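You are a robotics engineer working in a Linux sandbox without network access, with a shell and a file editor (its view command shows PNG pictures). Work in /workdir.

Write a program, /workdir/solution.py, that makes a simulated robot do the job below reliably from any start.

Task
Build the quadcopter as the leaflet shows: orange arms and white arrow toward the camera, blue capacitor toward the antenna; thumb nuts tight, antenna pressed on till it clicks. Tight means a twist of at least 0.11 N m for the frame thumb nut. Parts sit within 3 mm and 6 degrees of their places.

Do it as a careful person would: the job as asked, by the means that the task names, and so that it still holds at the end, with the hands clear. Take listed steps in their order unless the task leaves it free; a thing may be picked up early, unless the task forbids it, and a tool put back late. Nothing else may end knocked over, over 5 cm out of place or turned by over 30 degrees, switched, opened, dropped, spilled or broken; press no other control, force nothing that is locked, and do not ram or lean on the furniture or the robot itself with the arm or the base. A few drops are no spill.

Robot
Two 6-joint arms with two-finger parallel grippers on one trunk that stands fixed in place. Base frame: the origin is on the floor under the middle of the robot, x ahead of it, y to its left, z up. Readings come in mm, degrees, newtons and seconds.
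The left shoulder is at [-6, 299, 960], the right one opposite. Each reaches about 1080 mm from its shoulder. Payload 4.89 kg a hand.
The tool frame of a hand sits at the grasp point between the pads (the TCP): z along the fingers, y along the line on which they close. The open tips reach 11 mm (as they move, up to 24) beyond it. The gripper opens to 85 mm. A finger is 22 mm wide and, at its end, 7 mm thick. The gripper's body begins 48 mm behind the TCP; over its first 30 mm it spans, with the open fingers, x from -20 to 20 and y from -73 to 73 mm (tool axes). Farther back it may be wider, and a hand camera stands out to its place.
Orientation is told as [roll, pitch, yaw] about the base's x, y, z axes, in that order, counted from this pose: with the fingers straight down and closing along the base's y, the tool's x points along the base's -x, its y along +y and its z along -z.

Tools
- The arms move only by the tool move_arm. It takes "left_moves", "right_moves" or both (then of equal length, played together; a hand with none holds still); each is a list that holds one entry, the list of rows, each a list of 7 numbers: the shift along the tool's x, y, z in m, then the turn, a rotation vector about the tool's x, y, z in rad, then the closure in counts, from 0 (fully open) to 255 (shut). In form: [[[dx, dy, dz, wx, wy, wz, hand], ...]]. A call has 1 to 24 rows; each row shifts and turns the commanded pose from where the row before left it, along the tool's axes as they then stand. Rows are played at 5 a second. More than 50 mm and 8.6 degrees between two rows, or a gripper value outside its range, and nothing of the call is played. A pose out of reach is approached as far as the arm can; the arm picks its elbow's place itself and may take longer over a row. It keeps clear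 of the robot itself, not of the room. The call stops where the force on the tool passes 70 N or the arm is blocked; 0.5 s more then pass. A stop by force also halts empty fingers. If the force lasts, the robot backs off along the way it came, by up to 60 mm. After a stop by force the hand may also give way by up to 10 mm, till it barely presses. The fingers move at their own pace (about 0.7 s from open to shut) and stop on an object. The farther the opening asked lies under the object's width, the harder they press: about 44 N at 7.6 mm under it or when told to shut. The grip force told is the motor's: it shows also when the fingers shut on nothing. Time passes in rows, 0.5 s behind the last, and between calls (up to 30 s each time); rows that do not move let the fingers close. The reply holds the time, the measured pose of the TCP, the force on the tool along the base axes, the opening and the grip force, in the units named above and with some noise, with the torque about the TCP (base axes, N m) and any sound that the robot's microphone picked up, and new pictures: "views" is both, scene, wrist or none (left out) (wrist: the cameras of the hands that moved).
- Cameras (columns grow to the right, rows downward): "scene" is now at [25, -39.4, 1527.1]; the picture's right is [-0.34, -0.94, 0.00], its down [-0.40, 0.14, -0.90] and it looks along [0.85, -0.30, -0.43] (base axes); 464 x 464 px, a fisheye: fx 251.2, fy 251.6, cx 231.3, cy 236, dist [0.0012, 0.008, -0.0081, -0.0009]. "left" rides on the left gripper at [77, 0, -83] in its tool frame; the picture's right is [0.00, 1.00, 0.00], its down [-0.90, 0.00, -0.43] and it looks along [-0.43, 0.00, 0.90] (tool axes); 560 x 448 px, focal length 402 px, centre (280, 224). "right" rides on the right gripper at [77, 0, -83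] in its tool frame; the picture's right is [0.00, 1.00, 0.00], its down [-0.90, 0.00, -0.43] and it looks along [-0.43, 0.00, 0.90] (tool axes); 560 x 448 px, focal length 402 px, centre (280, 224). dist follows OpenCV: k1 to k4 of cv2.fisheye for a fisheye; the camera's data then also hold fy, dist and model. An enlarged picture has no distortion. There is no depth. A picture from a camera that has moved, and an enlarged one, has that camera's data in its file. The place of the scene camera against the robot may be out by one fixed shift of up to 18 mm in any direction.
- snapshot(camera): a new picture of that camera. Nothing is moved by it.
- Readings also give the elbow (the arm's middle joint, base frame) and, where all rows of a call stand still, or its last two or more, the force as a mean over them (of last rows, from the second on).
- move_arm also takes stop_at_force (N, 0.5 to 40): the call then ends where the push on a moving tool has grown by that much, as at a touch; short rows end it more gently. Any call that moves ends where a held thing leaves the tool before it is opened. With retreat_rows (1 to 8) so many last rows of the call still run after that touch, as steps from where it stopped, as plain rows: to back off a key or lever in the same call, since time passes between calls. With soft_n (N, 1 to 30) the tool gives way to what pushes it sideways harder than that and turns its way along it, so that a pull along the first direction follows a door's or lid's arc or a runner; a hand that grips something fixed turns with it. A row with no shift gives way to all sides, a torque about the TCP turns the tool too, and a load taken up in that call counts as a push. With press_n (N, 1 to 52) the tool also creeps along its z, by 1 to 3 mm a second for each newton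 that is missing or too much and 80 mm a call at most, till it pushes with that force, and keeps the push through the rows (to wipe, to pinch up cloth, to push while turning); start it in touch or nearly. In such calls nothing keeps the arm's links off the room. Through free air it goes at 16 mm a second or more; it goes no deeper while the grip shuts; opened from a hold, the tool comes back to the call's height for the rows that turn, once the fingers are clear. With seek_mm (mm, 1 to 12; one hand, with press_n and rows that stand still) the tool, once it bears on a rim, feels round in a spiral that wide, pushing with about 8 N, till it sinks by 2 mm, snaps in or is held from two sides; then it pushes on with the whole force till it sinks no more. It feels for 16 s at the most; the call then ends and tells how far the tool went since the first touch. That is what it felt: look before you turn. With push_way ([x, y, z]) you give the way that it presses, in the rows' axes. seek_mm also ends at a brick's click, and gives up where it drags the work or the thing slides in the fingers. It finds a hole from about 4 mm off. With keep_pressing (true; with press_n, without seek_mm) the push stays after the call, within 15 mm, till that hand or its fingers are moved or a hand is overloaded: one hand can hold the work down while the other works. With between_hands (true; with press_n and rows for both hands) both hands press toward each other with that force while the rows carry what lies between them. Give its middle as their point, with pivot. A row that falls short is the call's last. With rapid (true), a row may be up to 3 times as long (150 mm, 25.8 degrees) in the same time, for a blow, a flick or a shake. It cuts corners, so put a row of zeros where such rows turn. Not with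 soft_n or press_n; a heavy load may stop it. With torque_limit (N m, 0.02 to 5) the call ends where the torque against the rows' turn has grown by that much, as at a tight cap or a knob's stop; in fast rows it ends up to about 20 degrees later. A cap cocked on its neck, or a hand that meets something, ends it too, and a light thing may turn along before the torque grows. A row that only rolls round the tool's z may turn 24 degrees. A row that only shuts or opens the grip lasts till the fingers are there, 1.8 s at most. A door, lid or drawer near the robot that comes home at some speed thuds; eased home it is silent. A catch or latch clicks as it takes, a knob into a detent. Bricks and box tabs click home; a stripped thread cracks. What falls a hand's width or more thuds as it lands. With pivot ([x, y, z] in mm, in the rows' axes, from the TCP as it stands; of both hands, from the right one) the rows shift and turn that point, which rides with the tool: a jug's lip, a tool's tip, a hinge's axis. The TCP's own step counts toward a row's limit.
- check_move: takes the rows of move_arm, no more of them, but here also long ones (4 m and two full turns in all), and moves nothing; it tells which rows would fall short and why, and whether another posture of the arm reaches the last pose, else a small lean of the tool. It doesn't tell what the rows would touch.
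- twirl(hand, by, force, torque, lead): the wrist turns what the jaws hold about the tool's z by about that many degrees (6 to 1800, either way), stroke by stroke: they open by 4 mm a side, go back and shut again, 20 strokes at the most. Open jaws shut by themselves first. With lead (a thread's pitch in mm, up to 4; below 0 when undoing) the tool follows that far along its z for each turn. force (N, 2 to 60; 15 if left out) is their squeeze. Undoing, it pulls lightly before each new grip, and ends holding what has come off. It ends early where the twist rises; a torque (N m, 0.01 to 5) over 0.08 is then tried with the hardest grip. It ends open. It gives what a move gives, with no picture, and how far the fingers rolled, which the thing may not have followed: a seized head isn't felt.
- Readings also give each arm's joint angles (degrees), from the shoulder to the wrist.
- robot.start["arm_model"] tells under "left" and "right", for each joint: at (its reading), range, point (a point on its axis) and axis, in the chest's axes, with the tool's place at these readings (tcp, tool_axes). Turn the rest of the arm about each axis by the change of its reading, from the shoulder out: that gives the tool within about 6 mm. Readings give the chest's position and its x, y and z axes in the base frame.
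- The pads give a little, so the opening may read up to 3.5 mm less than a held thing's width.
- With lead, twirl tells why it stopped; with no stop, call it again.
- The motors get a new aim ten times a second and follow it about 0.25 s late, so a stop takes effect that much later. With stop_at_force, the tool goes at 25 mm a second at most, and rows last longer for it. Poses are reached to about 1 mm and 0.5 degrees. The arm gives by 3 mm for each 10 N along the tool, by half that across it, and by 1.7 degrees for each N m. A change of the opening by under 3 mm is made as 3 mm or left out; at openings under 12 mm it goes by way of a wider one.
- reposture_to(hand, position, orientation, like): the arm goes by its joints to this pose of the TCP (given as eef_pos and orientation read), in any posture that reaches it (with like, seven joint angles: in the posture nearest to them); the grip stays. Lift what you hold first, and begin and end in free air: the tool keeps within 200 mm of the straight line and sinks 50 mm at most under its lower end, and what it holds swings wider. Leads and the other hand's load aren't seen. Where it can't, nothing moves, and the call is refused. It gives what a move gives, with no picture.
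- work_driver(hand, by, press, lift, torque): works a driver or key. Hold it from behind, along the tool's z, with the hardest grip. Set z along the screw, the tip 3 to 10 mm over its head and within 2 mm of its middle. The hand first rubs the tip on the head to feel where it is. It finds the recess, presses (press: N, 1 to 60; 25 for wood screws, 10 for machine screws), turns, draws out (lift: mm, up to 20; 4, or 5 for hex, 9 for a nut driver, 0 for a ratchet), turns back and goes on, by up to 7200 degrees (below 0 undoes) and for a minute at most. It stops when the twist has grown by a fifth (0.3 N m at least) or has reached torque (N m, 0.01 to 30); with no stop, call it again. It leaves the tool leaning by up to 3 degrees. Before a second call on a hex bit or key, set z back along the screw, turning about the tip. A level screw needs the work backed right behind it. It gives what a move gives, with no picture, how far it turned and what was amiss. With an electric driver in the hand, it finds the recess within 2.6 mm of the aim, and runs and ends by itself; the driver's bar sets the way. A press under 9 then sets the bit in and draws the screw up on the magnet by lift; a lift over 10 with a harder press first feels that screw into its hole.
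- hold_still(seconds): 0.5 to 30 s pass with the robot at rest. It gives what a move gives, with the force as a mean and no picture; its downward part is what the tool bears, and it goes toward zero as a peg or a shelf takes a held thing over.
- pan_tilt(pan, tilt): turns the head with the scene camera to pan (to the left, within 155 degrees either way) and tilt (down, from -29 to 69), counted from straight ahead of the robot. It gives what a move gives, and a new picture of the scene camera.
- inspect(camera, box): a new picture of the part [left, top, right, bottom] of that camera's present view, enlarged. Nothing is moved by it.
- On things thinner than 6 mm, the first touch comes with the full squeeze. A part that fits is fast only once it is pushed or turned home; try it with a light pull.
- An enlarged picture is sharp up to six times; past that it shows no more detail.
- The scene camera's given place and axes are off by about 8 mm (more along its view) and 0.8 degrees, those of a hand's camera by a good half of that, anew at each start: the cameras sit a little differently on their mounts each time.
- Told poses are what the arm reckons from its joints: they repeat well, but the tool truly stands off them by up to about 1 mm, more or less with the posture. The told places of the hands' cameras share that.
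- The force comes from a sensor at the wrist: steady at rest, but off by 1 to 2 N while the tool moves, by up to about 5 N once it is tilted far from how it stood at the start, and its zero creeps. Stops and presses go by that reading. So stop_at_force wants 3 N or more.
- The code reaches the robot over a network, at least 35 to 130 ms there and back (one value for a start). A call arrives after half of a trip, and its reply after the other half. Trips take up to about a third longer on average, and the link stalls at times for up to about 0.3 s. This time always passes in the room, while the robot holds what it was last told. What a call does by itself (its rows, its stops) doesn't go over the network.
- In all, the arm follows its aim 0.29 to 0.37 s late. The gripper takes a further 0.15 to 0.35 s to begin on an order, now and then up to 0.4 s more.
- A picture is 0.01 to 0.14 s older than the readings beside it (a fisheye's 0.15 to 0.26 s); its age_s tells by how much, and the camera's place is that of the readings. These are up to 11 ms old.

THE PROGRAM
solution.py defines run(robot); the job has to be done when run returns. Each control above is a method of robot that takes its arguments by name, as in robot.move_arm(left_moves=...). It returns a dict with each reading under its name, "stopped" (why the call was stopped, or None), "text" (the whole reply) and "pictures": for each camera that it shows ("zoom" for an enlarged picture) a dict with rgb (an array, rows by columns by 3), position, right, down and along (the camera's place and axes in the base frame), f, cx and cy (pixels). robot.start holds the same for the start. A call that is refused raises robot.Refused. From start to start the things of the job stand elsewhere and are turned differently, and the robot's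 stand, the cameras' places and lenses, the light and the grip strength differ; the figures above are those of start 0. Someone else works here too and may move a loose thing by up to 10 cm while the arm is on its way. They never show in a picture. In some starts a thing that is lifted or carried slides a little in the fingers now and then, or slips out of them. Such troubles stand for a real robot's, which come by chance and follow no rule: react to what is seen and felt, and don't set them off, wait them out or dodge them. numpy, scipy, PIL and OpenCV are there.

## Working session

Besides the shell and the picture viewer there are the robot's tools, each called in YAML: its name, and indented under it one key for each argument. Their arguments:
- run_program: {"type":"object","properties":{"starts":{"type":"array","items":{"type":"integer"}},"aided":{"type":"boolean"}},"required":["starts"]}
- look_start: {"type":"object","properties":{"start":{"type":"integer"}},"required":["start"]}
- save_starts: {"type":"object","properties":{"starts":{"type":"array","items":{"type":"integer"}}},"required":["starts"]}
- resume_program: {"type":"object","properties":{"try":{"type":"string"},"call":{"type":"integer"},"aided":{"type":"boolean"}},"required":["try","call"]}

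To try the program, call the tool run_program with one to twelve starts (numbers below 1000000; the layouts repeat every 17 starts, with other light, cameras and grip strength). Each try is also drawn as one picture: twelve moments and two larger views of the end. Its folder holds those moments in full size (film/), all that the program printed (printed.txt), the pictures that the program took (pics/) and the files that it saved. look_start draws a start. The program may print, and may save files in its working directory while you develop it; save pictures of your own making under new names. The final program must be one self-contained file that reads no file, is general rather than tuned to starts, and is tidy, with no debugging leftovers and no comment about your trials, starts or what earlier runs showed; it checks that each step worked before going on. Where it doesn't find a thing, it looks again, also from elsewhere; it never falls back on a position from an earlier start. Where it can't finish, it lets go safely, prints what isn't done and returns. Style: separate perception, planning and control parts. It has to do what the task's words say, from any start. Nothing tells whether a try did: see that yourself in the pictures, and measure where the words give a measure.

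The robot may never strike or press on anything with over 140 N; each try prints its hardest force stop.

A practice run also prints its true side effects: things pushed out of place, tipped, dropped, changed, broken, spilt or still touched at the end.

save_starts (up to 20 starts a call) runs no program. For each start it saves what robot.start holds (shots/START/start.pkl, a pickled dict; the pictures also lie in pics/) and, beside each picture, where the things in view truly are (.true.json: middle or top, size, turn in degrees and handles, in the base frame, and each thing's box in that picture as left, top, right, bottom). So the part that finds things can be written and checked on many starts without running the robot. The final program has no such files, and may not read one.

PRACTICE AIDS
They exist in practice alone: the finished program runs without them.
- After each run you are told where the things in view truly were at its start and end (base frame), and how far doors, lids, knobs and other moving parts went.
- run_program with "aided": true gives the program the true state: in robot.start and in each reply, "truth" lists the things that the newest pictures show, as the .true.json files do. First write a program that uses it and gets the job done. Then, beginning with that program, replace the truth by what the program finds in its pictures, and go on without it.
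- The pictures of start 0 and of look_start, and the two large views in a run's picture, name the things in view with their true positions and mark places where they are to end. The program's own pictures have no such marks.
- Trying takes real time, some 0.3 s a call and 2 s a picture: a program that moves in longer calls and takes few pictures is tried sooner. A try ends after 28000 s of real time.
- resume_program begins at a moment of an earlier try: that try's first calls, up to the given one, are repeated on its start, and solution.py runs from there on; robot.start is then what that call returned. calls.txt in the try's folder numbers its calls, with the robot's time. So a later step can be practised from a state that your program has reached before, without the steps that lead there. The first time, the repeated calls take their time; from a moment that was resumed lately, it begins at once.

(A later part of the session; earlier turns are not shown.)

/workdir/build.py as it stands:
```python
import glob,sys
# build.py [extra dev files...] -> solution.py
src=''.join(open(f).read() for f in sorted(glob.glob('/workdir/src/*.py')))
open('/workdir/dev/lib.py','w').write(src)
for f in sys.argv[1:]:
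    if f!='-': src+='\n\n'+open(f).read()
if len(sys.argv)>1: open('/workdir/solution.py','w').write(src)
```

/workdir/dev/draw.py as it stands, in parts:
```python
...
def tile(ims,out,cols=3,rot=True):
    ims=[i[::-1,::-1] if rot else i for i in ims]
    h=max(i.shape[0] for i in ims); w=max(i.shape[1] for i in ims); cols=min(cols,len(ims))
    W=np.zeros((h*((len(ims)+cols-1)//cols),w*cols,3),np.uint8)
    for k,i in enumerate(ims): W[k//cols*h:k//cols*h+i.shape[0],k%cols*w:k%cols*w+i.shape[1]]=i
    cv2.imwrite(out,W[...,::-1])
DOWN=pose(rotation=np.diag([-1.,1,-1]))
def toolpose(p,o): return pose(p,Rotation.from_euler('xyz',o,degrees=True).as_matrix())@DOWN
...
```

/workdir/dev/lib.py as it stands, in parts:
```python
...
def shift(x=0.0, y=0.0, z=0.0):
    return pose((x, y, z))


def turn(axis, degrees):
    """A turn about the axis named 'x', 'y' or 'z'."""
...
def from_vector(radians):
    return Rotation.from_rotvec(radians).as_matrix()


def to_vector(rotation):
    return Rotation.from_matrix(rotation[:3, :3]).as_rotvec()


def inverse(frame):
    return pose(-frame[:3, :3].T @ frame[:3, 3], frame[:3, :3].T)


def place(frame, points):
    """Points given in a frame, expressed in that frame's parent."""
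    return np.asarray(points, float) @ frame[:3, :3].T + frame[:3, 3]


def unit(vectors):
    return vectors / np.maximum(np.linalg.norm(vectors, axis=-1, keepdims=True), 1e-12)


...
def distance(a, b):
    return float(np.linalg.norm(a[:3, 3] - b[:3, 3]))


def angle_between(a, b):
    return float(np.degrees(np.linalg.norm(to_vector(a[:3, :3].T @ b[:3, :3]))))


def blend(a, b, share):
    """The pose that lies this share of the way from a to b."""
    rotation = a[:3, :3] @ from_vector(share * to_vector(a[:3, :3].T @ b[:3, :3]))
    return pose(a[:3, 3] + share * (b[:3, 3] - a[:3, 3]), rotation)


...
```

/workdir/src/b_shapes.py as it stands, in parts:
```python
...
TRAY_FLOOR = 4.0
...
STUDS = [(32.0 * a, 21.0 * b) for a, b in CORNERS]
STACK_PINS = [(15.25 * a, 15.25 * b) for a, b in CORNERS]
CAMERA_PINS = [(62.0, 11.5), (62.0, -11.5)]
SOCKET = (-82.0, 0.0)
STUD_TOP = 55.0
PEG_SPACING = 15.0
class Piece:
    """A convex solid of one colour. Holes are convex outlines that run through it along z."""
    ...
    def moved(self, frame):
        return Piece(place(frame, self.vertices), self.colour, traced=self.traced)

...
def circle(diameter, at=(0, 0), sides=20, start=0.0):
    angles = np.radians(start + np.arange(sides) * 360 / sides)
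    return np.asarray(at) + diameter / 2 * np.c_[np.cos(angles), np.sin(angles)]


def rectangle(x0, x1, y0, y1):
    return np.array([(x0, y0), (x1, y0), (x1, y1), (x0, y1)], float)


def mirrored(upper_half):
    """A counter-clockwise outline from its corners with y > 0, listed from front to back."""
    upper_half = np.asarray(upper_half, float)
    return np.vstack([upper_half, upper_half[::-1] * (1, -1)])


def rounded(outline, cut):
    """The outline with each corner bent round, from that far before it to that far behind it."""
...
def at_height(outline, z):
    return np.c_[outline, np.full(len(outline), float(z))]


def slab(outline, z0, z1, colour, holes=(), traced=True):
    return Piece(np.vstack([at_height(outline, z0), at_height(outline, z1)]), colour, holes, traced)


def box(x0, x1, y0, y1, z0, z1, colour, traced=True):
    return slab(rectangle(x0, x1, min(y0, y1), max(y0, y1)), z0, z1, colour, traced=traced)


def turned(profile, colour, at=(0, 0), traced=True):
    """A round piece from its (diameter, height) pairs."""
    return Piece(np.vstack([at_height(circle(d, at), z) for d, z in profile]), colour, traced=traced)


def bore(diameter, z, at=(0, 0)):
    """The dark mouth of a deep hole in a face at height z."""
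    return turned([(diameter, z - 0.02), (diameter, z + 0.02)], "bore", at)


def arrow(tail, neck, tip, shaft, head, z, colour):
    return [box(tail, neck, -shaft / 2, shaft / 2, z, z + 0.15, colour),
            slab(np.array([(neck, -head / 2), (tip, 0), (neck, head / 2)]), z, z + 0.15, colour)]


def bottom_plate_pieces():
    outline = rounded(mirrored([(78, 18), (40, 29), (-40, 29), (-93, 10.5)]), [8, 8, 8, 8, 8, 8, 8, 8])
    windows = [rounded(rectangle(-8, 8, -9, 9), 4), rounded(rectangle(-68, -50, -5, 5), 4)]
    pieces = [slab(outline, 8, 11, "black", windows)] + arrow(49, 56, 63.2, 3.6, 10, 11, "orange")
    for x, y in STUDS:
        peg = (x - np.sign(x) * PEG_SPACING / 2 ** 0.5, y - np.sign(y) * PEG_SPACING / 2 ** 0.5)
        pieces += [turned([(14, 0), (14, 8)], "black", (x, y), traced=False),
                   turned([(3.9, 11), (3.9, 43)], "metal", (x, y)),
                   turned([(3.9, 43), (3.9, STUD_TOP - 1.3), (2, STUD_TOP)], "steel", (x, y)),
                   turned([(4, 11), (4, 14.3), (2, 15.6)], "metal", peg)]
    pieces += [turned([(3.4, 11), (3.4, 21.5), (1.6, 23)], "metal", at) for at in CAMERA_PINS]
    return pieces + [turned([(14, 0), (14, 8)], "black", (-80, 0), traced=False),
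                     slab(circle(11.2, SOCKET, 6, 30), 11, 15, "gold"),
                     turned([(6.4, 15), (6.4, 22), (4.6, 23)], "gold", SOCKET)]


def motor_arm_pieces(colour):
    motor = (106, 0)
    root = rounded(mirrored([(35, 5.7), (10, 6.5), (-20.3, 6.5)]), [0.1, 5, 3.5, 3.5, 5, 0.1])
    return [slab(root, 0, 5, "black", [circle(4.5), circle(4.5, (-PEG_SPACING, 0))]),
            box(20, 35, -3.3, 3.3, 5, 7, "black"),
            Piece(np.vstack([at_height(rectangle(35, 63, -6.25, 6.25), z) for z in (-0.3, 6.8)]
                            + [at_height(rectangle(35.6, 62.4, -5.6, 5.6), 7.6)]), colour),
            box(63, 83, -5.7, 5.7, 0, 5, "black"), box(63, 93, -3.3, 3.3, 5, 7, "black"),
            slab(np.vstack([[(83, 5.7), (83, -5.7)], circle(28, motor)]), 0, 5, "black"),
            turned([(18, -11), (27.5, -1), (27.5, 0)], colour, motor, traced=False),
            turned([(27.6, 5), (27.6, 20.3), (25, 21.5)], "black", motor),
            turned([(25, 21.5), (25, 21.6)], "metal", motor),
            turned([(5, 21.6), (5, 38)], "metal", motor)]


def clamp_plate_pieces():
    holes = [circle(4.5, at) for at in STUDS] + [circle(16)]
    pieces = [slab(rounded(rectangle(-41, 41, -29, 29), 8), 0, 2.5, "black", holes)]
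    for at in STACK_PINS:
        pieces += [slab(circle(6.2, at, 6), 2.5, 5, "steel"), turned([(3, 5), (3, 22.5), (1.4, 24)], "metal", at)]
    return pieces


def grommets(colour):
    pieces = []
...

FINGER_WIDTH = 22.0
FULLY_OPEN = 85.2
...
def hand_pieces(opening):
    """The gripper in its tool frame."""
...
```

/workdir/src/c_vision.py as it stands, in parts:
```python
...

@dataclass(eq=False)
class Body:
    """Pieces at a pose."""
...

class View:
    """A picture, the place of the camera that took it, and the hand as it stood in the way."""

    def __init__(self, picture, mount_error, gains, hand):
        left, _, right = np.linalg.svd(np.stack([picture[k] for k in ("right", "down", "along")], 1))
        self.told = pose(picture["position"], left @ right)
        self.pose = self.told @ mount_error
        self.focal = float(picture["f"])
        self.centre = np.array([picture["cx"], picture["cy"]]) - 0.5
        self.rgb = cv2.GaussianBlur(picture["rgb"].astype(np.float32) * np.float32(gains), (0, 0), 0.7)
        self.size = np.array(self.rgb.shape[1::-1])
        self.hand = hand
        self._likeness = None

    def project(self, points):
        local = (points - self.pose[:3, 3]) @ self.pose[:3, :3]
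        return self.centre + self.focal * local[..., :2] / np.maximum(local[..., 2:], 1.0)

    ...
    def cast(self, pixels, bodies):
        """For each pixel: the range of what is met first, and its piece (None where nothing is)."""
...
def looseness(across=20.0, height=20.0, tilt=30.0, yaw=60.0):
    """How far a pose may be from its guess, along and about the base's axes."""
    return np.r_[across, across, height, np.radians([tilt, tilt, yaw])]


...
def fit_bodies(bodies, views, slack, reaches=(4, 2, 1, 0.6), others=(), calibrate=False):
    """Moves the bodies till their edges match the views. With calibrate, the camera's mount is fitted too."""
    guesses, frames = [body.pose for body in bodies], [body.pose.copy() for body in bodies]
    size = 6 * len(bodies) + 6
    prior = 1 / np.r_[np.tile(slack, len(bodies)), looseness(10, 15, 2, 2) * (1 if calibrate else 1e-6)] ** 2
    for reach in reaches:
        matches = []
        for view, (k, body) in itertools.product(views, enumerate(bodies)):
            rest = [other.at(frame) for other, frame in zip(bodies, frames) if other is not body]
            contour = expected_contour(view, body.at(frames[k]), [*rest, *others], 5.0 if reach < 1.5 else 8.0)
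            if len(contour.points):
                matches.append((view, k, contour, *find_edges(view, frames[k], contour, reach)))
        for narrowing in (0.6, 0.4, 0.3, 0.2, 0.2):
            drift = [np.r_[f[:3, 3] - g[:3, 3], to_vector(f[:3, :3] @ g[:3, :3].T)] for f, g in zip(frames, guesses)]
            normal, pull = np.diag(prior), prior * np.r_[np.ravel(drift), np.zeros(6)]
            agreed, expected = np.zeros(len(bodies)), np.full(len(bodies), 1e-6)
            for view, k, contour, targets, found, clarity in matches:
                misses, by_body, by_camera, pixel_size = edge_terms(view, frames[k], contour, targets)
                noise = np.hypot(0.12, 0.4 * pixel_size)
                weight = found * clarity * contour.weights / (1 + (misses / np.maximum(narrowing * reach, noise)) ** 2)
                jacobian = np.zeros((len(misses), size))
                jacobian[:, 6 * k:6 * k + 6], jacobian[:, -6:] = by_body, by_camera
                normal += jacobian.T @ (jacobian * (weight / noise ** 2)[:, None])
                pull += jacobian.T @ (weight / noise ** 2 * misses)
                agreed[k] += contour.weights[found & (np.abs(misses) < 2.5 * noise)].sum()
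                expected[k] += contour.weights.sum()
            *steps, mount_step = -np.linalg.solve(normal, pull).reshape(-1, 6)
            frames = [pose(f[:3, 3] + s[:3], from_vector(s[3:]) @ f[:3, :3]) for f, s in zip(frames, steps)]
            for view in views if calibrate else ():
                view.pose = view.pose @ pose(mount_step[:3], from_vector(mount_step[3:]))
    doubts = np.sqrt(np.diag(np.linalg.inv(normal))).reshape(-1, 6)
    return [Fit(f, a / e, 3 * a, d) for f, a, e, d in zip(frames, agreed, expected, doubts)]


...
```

View /workdir/runs/007_start0/film.png

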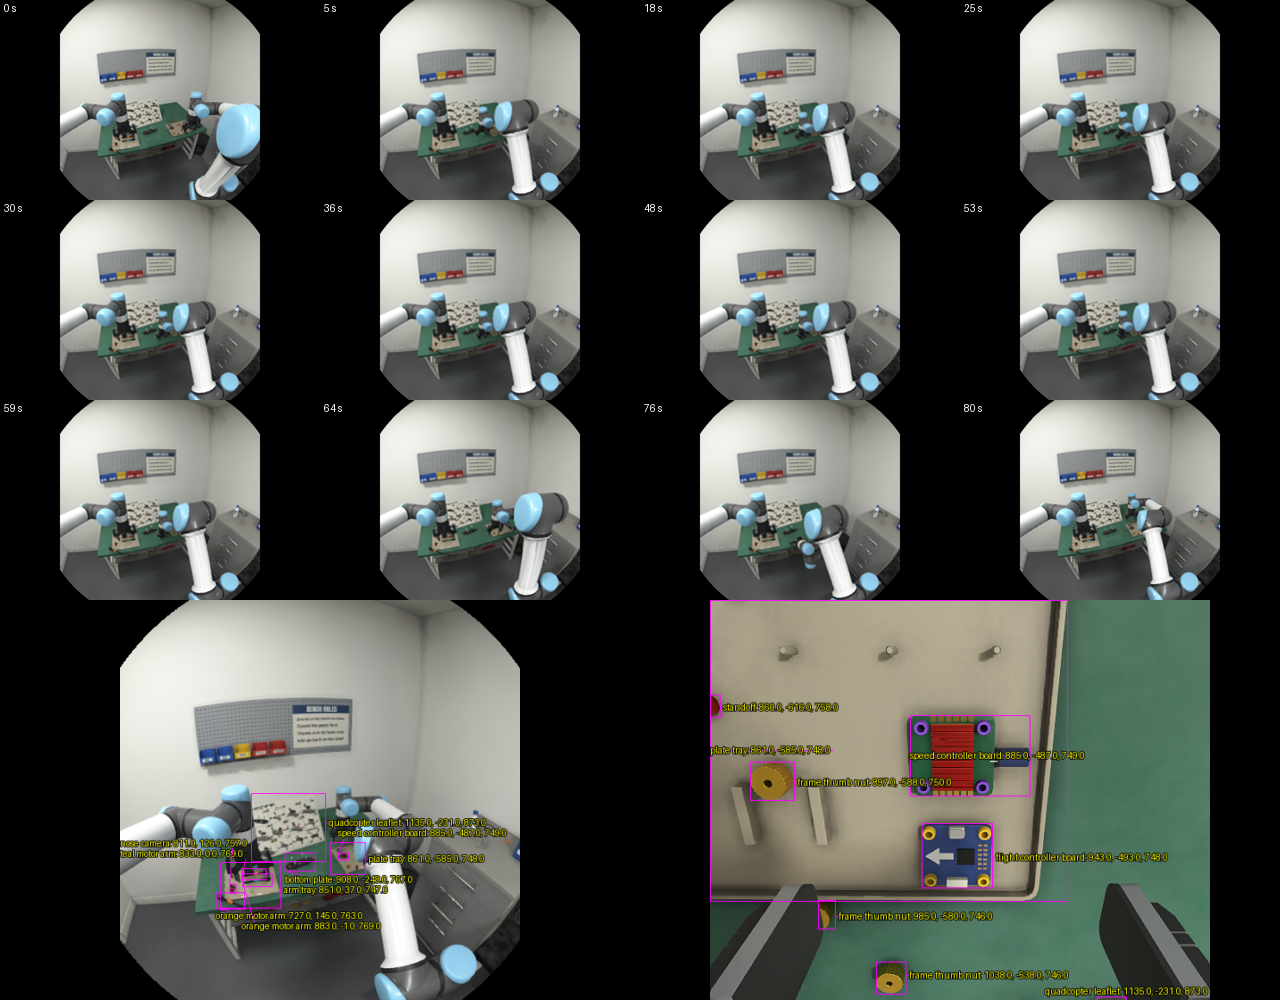

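```bash
cd /workdir && python3 - <<'E'
s=open('src/b_shapes.py').read()
i=s.index('def bottom_plate_pieces'); j=s.index('FINGER_WIDTH = 22.0')
s=s[:i]+'''def bottom_plate_pieces():
    outline = rounded(mirrored([(78, 17.95), (40, 28.9), (-40, 28.9), (-92.9, 9.95)]), 6.9)
    windows = [rounded(rectangle(-8.1, 8.1, -9.1, 9.1), 4.2), rounded(rectangle(-68.1, -49.9, -5.1, 5.1), 4.2)]
    pieces = [slab(outline, 8.8, 10.8, "black", windows)] + arrow(49, 56, 63.1, 3.4, 9.9, 11.1, "orange")
    for x, y in STUDS:
        peg = (x - np.sign(x) * PEG_SPACING / 2 ** 0.5, y - np.sign(y) * PEG_SPACING / 2 ** 0.5)
        pieces += [turned([(14, 0), (14, 8.8)], "black", (x, y), traced=False),
                   turned([(4, 11), (4, 43.2)], "metal", (x, y)),
                   turned([(4.06, 43.2), (4.06, STUD_TOP - 1.2), (1.9, STUD_TOP)], "steel", (x, y)),
                   turned([(4, 11), (4, 14.3), (2, 15.6)], "metal", peg)]
    pieces += [turned([(3.6, 11), (3.6, 21.5), (1.6, 23)], "metal", at) for at in CAMERA_PINS]
    return pieces + [turned([(14, 0), (14, 8.8)], "black", (-80, 0), traced=False),
                     slab(circle(11, SOCKET, 6, 30), 11.1, 14.8, "gold"),
                     turned([(6, 14.8), (6, 21.8), (4.6, 22.8)], "gold", SOCKET)]


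def motor_arm_pieces(colour):
    motor = (106.5, 0)
    root = rounded(mirrored([(35, 5.6), (10, 6.5), (-20.5, 6.5)]), [0.1, 5, 4.4, 4.4, 5, 0.1])
    sleeve = [at_height(rectangle(35, 63, -6.2, 6.2), z) for z in (0.1, 7)]
    return [slab(root, 0.15, 4.85, "black", [circle(4.45), circle(4.45, (-PEG_SPACING, 0))]),
            box(20, 35, -3.3, 3.3, 4.85, 7, "black"),
            Piece(np.vstack(sleeve + [at_height(rectangle(35.6, 62.4, -5.55, 5.55), 7.8)]), colour),
            slab(mirrored([(82, 6), (63, 5.8)]), 0.15, 4.85, "black"), box(63, 93, -3.3, 3.3, 4.85, 7, "black"),
            slab(np.vstack([[(82, 6), (82, -6)], circle(30, motor)]), 0.15, 4.85, "black"),
            turned([(18, -11), (27.5, -1), (27.5, 0.15)], colour, motor, traced=False),
            turned([(28.2, 4.85), (28.2, 20.6)], "black", motor),
            turned([(28, 20.6), (25, 21.8)], "metal", motor), turned([(5, 21.8), (5, 38)], "metal", motor)]


def clamp_plate_pieces():
    holes = [circle(4.45, at) for at in STUDS] + [circle(16.2)]
    pieces = [slab(rounded(rectangle(-40.9, 40.9, -28.9, 28.9), 8.8), 0.2, 2.3, "black", holes)]
    for at in STACK_PINS:
        pieces += [slab(circle(5.9, at, 6), 2.5, 5.5, "steel"),
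                   turned([(3, 5.5), (3, 22.5), (1.4, 24)], "metal", at)]
    return pieces


def grommets(colour):
    pieces = []
    for at in STACK_PINS:
        pieces += [turned([(6.5, 0), (7.25, 1.2), (7.25, 3.2)], colour, at, traced=False),
                   turned([(7.25, 4.9), (7.25, 6.9), (6.5, 8)], colour, at), bore(3.8, 8, at)]
    return pieces


def speed_controller_pieces():
    can = turned([(8.7, 0), (9.7, 0.6), (9.7, 14.7), (8.7, 15.3)], "blue")
    return grommets("purple") + [
        slab(rounded(rectangle(-20.9, 20.9, -20.9, 20.9), 3.8), 3.3, 4.9, "green"),
        box(-10.4, 10.4, -16.9, 16.9, 4.9, 7.9, "red"), box(-11, 11, -17, 17, 0.2, 3.3, "black", traced=False),
        box(-11.5, 11.5, 17.5, 20.9, 4.9, 5, "metal"), box(-11.5, 11.5, -20.9, -17.5, 4.9, 5, "metal"),
        box(-23, -19, -2.5, 2.5, 4.9, 6, "metal"), can.moved(shift(-38.2, 0, 5.1) @ turn("y", 90))]


def flight_controller_pieces():
    return grommets("yellow") + arrow(2, 10, 18, 3.9, 11.2, 4.95, "white") + [
        slab(rounded(rectangle(-19.45, 19.45, -19.45, 19.45), 4), 3.3, 4.95, "blue"),
        box(-10, 0, -5, 5, 4.95, 6, "black"), box(-17, -11.8, -8.2, 8.2, 4.95, 5.5, "metal"),
        box(-6, 6, 14, 18.9, 4.95, 7.85, "white"), box(-4.4, 4.4, -19.3, -12.3, 4.95, 8, "metal"),
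        box(-11, 11, -15, 15, 0.2, 3.3, "black", traced=False)]


def nose_camera_pieces():
    lens = turned([(13.5, -1), (16, 4), (16, 8.6), (12, 11.3)], "black")
    pieces = [box(-9.9, 7.6, -16, 16, 0, 4.8, "crimson"), box(-8.9, 4.8, -9.4, 9.4, 4.8, 24.6, "black"),
              lens.moved(shift(6, 0, 16.3) @ turn("y", 75))]
    for side in (1, -1):
        pieces += [slab(rounded(rectangle(-10, 6.9, *sorted((9.4 * side, 16 * side))), 1.2), 4.8, 24, "crimson"),
                   bore(4.3, 24, (0, 11.6 * side))]
    return pieces


def standoff_pieces():
    return [turned([(10.2, 0), (11, 0.5), (11, 27.5), (10.2, 28)], "red")]


def top_plate_pieces():
    outline = rounded(mirrored([(67.9, 16.9), (40, 28.9), (-40, 28.9), (-67.9, 16.9)]), 6.8)
    holes = [circle(4.45, at) for at in STUDS]
    holes += [rounded(rectangle(-10.9, 10.9, y - 1.6, y + 1.6), 1.2) for y in (22.5, -22.5)]
    holes += [rounded(rectangle(x - 4.55, x + 4.55, -8.05, 8.05), 3.2) for x in (56.4, -56.4)]
    return [slab(outline, 0.2, 2.3, "black", holes), box(-45.8, 45.8, -9.9, 9.9, 2.5, 3.75, "grey")]


def nut_pieces():
    return [turned([(13, 0), (13, 2.8)], "gold"), turned([(17.9, 2.8), (17.9, 11.9)], "gold"),
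            bore(4.15, 11.9), bore(4.15, 0)]


def antenna_pieces():
    return [turned([(12.5, 0), (12.5, 9)], "gold"), turned([(12, 9), (12, 18), (6, 20)], "black"),
            turned([(5.1, 20), (5.1, 53)], "black"),
            turned([(6.3, 53), (17.7, 57.4), (17.7, 69.9), (14.6, 72)], "red")]


def tray_pieces(length, ribs, pegs=()):
    """A tray whose x axis points away from the robot, with its label at the near side."""
    a, b, rim = 112, length / 2, 10.5
    pieces = [slab(rounded(rectangle(-a, a, -b, b), 8), 0, TRAY_FLOOR, "tray"),
              box(-104, -94, -46, 46, TRAY_FLOOR, TRAY_FLOOR + 0.2, "metal")]
    pieces += [box(4 - a, a - 4, side * (b - 3.5), side * b, TRAY_FLOOR, rim, "tray") for side in (1, -1)]
    pieces += [box(x, x + 3.5, 4 - b, b - 4, TRAY_FLOOR, rim, "tray") for x in (-a, a - 3.5)]
    pieces += [box(x - p, x + p, y - q, y + q, TRAY_FLOOR, top, "tray") for x, y, p, q, top in ribs]
    return pieces + [turned([(4, TRAY_FLOOR), (4, 16)], "tray", at) for at in pegs]


'''+s[j:]
open('src/b_shapes.py','w').write(s)
E
cat > src/e_kinematics.py <<'E'


# ======================================================================================================
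# Planning
# ======================================================================================================

class Kinematics:
    """One arm as a chain of six joints, the last of which rolls the tool about its z axis."""

    ELBOW = 2

    def __init__(self, model, chest):
        self.used = [i for i, (low, high) in enumerate(model["range"]) if high > low]
        self.rest = np.array(model["at"])[self.used]
        self.limits = np.array(model["range"])[self.used] + (4, -4)
        self.limits[self.ELBOW, 0] = 24
        self.points = place(chest, np.array(model["point"])[self.used])
        self.axes = unit(np.array(model["axis"])[self.used] @ chest[:3, :3].T)
        self.tool = chest @ pose(model["tcp"], np.array(model["tool_axes"]).T)
        self.base = self.points[0]

    def chain(self, angles):
        """For rows of joint angles: the tool's poses, and each joint's point and axis."""
        frames, points, axes = np.tile(np.eye(4), (len(angles), 1, 1)), [], []
        for point, axis, change in zip(self.points, self.axes, np.radians(angles - self.rest).T):
            points.append(frames[:, :3, :3] @ point + frames[:, :3, 3])
            axes.append(frames[:, :3, :3] @ axis)
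            step = np.tile(np.eye(4), (len(angles), 1, 1))
            step[:, :3, :3] = from_vector(change[:, None] * axis)
            step[:, :3, 3] = point - step[:, :3, :3] @ point
            frames = frames @ step
        return frames @ self.tool, np.stack(points, 1), np.stack(axes, 1)

    def solve(self, targets):
        """The joint angles for each tool pose, and whether the arm reaches it with room to spare."""
        targets = np.asarray(targets).reshape(-1, 4, 4)
        angles = np.tile(self.rest, (len(targets), 1))
        for _ in range(14):
            tools, points, axes = self.chain(angles)
            along = tools[:, None, :3, 2]
            miss = np.c_[targets[:, :3, 3] - tools[:, :3, 3], 300 * (targets[:, :3, 2] - tools[:, :3, 2])]
            effect = np.concatenate([np.cross(axes, tools[:, None, :3, 3] - points), 300 * np.cross(axes, along)], 2)
            step = np.linalg.solve(effect @ effect.transpose(0, 2, 1) + 30 * np.eye(6), effect @ miss[..., None])
            step = np.degrees(step[..., 0])
            angles += step / np.maximum(np.abs(step).max(1, keepdims=True) / 25, 1)
            angles[:, :5] = np.clip(angles[:, :5], *self.limits[:5].T)
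        across = np.cross(tools[:, :3, 0], targets[:, :3, 0])
        roll = np.arctan2((across * axes[:, 5]).sum(1), (tools[:, :3, 0] * targets[:, :3, 0]).sum(1))
        angles[:, 5] = (angles[:, 5] + np.degrees(roll) + 180) % 360 - 180
        return angles, (np.linalg.norm(miss, axis=1) < 1) & (np.abs(angles[:, 5]) < self.limits[5, 1])

    def reaches(self, targets):
        return self.solve(targets)[1]

    def route(self, start, goal):
        """Poses along the straight line from start to goal, turning the way that the joints allow."""
        first, last = self.solve([start, goal])[0]
        shares = np.linspace(0, 1, int(np.abs(last - first).max() / 30) + 2)[1:-1, None]
        rotations = self.chain(first + shares * (last - first))[0][:, :3, :3] if len(shares) else []
        positions = start[:3, 3] + shares * (goal[:3, 3] - start[:3, 3])
        return [pose(position, rotation) for position, rotation in zip(positions, rotations)] + [goal]
E
cat > src/g_control.py <<'E'


# ======================================================================================================
# Control
# ======================================================================================================

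FINGERS_DOWN = pose(rotation=np.diag([-1.0, 1, -1]))
MAX_ROWS = 24
SHUT = 255


class Trouble(Exception):
    """A step did not go as planned."""


class Hand:
    """One arm with its gripper and its camera."""

    def __init__(self, robot, side):
        self.robot, self.side = robot, side
        chest = pose(robot.start["chest position"], np.array(robot.start["chest axes"]).T)
        self.kinematics = Kinematics(robot.start["arm_model"][side], chest)
        self.eye = Eye()
        self.read(robot.start)
        self.aim = self.pose
        self.closure = 0

    def read(self, reply):
        rotation = Rotation.from_euler("xyz", reply[f"{self.side}_orientation"], degrees=True).as_matrix()
        self.pose = pose(reply[f"{self.side}_eef_pos"], rotation) @ FINGERS_DOWN
        self.opening = reply[f"{self.side}_gripper_width"]
        self.force = np.array(reply[f"{self.side}_force"])
        self.reply = reply
        return reply

    def row(self, step):
        return [*map(float, step[:3, 3] / 1000), *map(float, to_vector(step)), self.closure]

    def play(self, rows, **options):
        """Plays the rows; tells why they were cut short, or None."""
        for first in range(0, len(rows), MAX_ROWS):
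            moves = {f"{self.side}_moves": [rows[first:first + MAX_ROWS]]}
            reply = self.read(self.robot.move_arm(**moves, **options))
            if reply["stopped"]:
                self.aim = self.pose
                return reply["stopped"]
        return None

    def follow(self, waypoints, stride=45.0, **options):
        """Moves through the poses in rows no longer than stride; tells why it stopped, or None."""
        rows, previous = [], self.aim
        for waypoint in waypoints:
            count = int(max(distance(previous, waypoint) / stride, angle_between(previous, waypoint) / 8)) + 1
            poses = [blend(previous, waypoint, k / count) for k in range(count + 1)]
            rows += [self.row(inverse(a) @ b) for a, b in zip(poses, poses[1:])]
            previous = waypoint
        self.aim = previous
        stopped = self.play(rows, **options)
        if distance(self.aim, self.pose) > 4 or angle_between(self.aim, self.pose) > 2:
            self.wait()
            if distance(self.aim, self.pose) > 4 or angle_between(self.aim, self.pose) > 2:
                self.aim = self.pose
                return stopped or "the arm fell short"
        return stopped

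    def move(self, waypoints, stride=45.0):
        """Moves through free air."""
        stopped = self.follow(waypoints, stride)
        if stopped:
            raise Trouble(f"the {self.side} arm was stopped: {stopped}")

    def feel(self, goal, stride, force):
        """Moves toward the goal till something is touched; tells whether something was."""
        return self.follow([goal], stride, stop_at_force=force) is not None

    def wait(self, seconds=0.5):
        self.read(self.robot.hold_still(seconds=seconds))

    def settle(self):
        """Lets the arm come to rest, and takes the aim from where it then stands."""
        self.wait()
        self.aim = self.pose

    def set_opening(self, opening):
        self.closure = int(np.clip(round(SHUT * (1 - opening / FULLY_OPEN)), 0, SHUT))
        self.play([self.row(np.eye(4))])

    def body(self):
        return Body(hand_pieces(self.opening), self.pose)

    def wide_view(self):
        return View(self.robot.snapshot(camera=self.side)["pictures"][self.side], self.eye, self.body())

    def close_view(self, points, border=10):
        """An enlarged picture of the part of the camera's view that holds these points."""
        local = place(inverse(self.pose @ CAMERA_MOUNT @ self.eye.error), points)
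        pixels = np.clip(PICTURE / 2 + FOCAL * local[:, :2] / np.maximum(local[:, 2:], 1), 0, PICTURE)
        low, high = pixels.min(0) - border, pixels.max(0) + border
        size = PICTURE * np.clip(((high - low) / PICTURE).max(), 0.2, 1.0)
        corner = np.clip((low + high - size) / 2, 0, PICTURE - size)
        window = [int(round(value)) for value in (*corner, *(corner + size))]
        return View(self.robot.inspect(camera=self.side, box=window)["pictures"]["zoom"], self.eye, self.body())
E
python3 - <<'E'
s=open('/workdir/src/c_vision.py').read()
s=s.replace('''class View:
    """A picture, the place of the camera that took it, and the hand as it stood in the way."""

    def __init__(self, picture, mount_error, gains, hand):
        left, _, right = np.linalg.svd(np.stack([picture[k] for k in ("right", "down", "along")], 1))
        self.told = pose(picture["position"], left @ right)
        self.pose = self.told @ mount_error
''','''PICTURE = np.array([560.0, 448.0])
FOCAL = 401.5
CAMERA_MOUNT = shift(76.7, 0, -82.9) @ turn("y", -25.5) @ turn("z", 90)


@dataclass
class Eye:
    """What has been learnt about a hand's camera: how it sits on its mount, and its colour cast."""
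    error: np.ndarray = field(default_factory=lambda: np.eye(4))
    gains: np.ndarray = field(default_factory=lambda: np.ones(3))


class View:
    """A picture, the place of the camera that took it, and the hand as it stood in the way."""

    def __init__(self, picture, eye, hand):
        left, _, right = np.linalg.svd(np.stack([picture[k] for k in ("right", "down", "along")], 1))
        self.told = pose(picture["position"], left @ right)
        self.eye = eye
''').replace("np.float32(gains)","np.float32(eye.gains)").replace('''    def project(self, points):
        local = (points - self.pose[:3, 3]) @ self.pose[:3, :3]
''','''    @property
    def pose(self):
        return self.told @ self.eye.error

    def project(self, points):
        local = place(inverse(self.pose), points)
''')
s=s.replace('''    prior = 1 / np.r_[np.tile(slack, len(bodies)), looseness(10, 15, 2, 2) * (1 if calibrate else 1e-6)] ** 2
''','''    eye = views[0].eye
    prior = 1 / np.r_[np.broadcast_to(slack, (len(bodies), 6)).ravel(), MOUNT_SLACK * (1 if calibrate else 1e-6)] ** 2
''').replace('''            drift = [np.r_[f[:3, 3] - g[:3, 3], to_vector(f[:3, :3] @ g[:3, :3].T)] for f, g in zip(frames, guesses)]
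            normal, pull = np.diag(prior), prior * np.r_[np.ravel(drift), np.zeros(6)]
''','''            drift = [departure(frame, guess) for frame, guess in zip(frames, guesses)]
            normal, pull = np.diag(prior), prior * np.r_[np.ravel(drift), departure(eye.error, np.eye(4)) * calibrate]
''').replace('''            for view in views if calibrate else ():
                view.pose = view.pose @ pose(mount_step[:3], from_vector(mount_step[3:]))
''','''            if calibrate:
                eye.error = eye.error @ pose(mount_step[:3], from_vector(mount_step[3:]))
''').replace('''@dataclass
class Fit:''','''MOUNT_SLACK = looseness(3, 7, 0.5, 0.5)


def departure(frame, guess):
    return np.r_[frame[:3, 3] - guess[:3, 3], to_vector(frame[:3, :3] @ guess[:3, :3].T)]


@dataclass
class Fit:''')
open('/workdir/src/c_vision.py','w').write(s)
E
python3 build.py && cat > dev/t11.py <<'E'
from draw import *
import pickle,time
print(CAMERA_MOUNT.round(3))
s=pickle.load(open('shots/0/start.pkl','rb'))
chest=pose(s['chest position'],np.array(s['chest axes']).T)
for side in ('left','right'):
    K=Kinematics(s['arm_model'][side],chest)
    y=420 if side=='left' else -420
    for tilt in (0,15,30,45):
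        xs=np.arange(500,1300,5); T=[shift(x,y,765)@turn('y',-tilt)@DOWN for x in xs]
        t=time.time(); a,ok=K.solve(T); print(side,tilt,xs[ok].max()-60,ok.sum(),a[ok][-1].round(),time.time()-t)
    a,ok=K.solve([shift(800,y/2,765)@turn('z',w)@DOWN for w in range(-180,180,30)]); print(a[:,5].round(),ok)
D=pickle.load(open('runs/007_start0/fingers.pkl','rb')); r=D[0][1]
print(K.solve(toolpose(r['right_eef_pos'],r['right_orientation'])),r['right_joint angles'])
E
python3 dev/t11.py
```

```text
[[  0.     -0.903  -0.431  76.7  ]
 [  1.      0.      0.      0.   ]
 [  0.     -0.431   0.903 -82.9  ]
 [  0.      0.      0.      1.   ]]
left 0 905 94 [ -9.  74.  26. 100.  90.  -9.] 0.006670236587524414
left 15 965 106 [ -9.  76.  26. 118.  88.  -8.] 0.0062601566314697266
left 30 1015 116 [ -9.  81.  25. 135.  86.  -7.] 0.006169319152832031
left 45 1045 122 [ -9.  85.  25. 154.  84.  -6.] 0.006165504455566406
[-174. -144. -114.  -84.  -54.  -24.    6.   36.   66.   96.  126.  156.] [False  True  True  True  True  True  True  True  True  True  True  True]
right 0 905 94 [ -8.  74.  26. 100.  90.  -9.] 0.006138801574707031
right 15 965 106 [ -9.  77.  26. 117.  88.  -8.] 0.006245613098144531
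right 30 1015 116 [ -9.  81.  25. 135.  86.  -7.] 0.006244659423828125
right 45 1045 122 [ -9.  85.  25. 154.  84.  -6.] 0.006159067153930664
[-174.  156.  126.   96.   66.   36.    6.  -24.  -54.  -84. -114. -144.] [False  True  True  True  True  True  True  True  True  True  True  True]
(array([[ -3.60323427,  40.966919  ,  86.58342655, 127.6506378 ,
         89.99012554,  -3.53356068]]), array([ True])) [-3.6, 41.0, 0.0, 86.6, 127.6, 90.0, -3.5]
```

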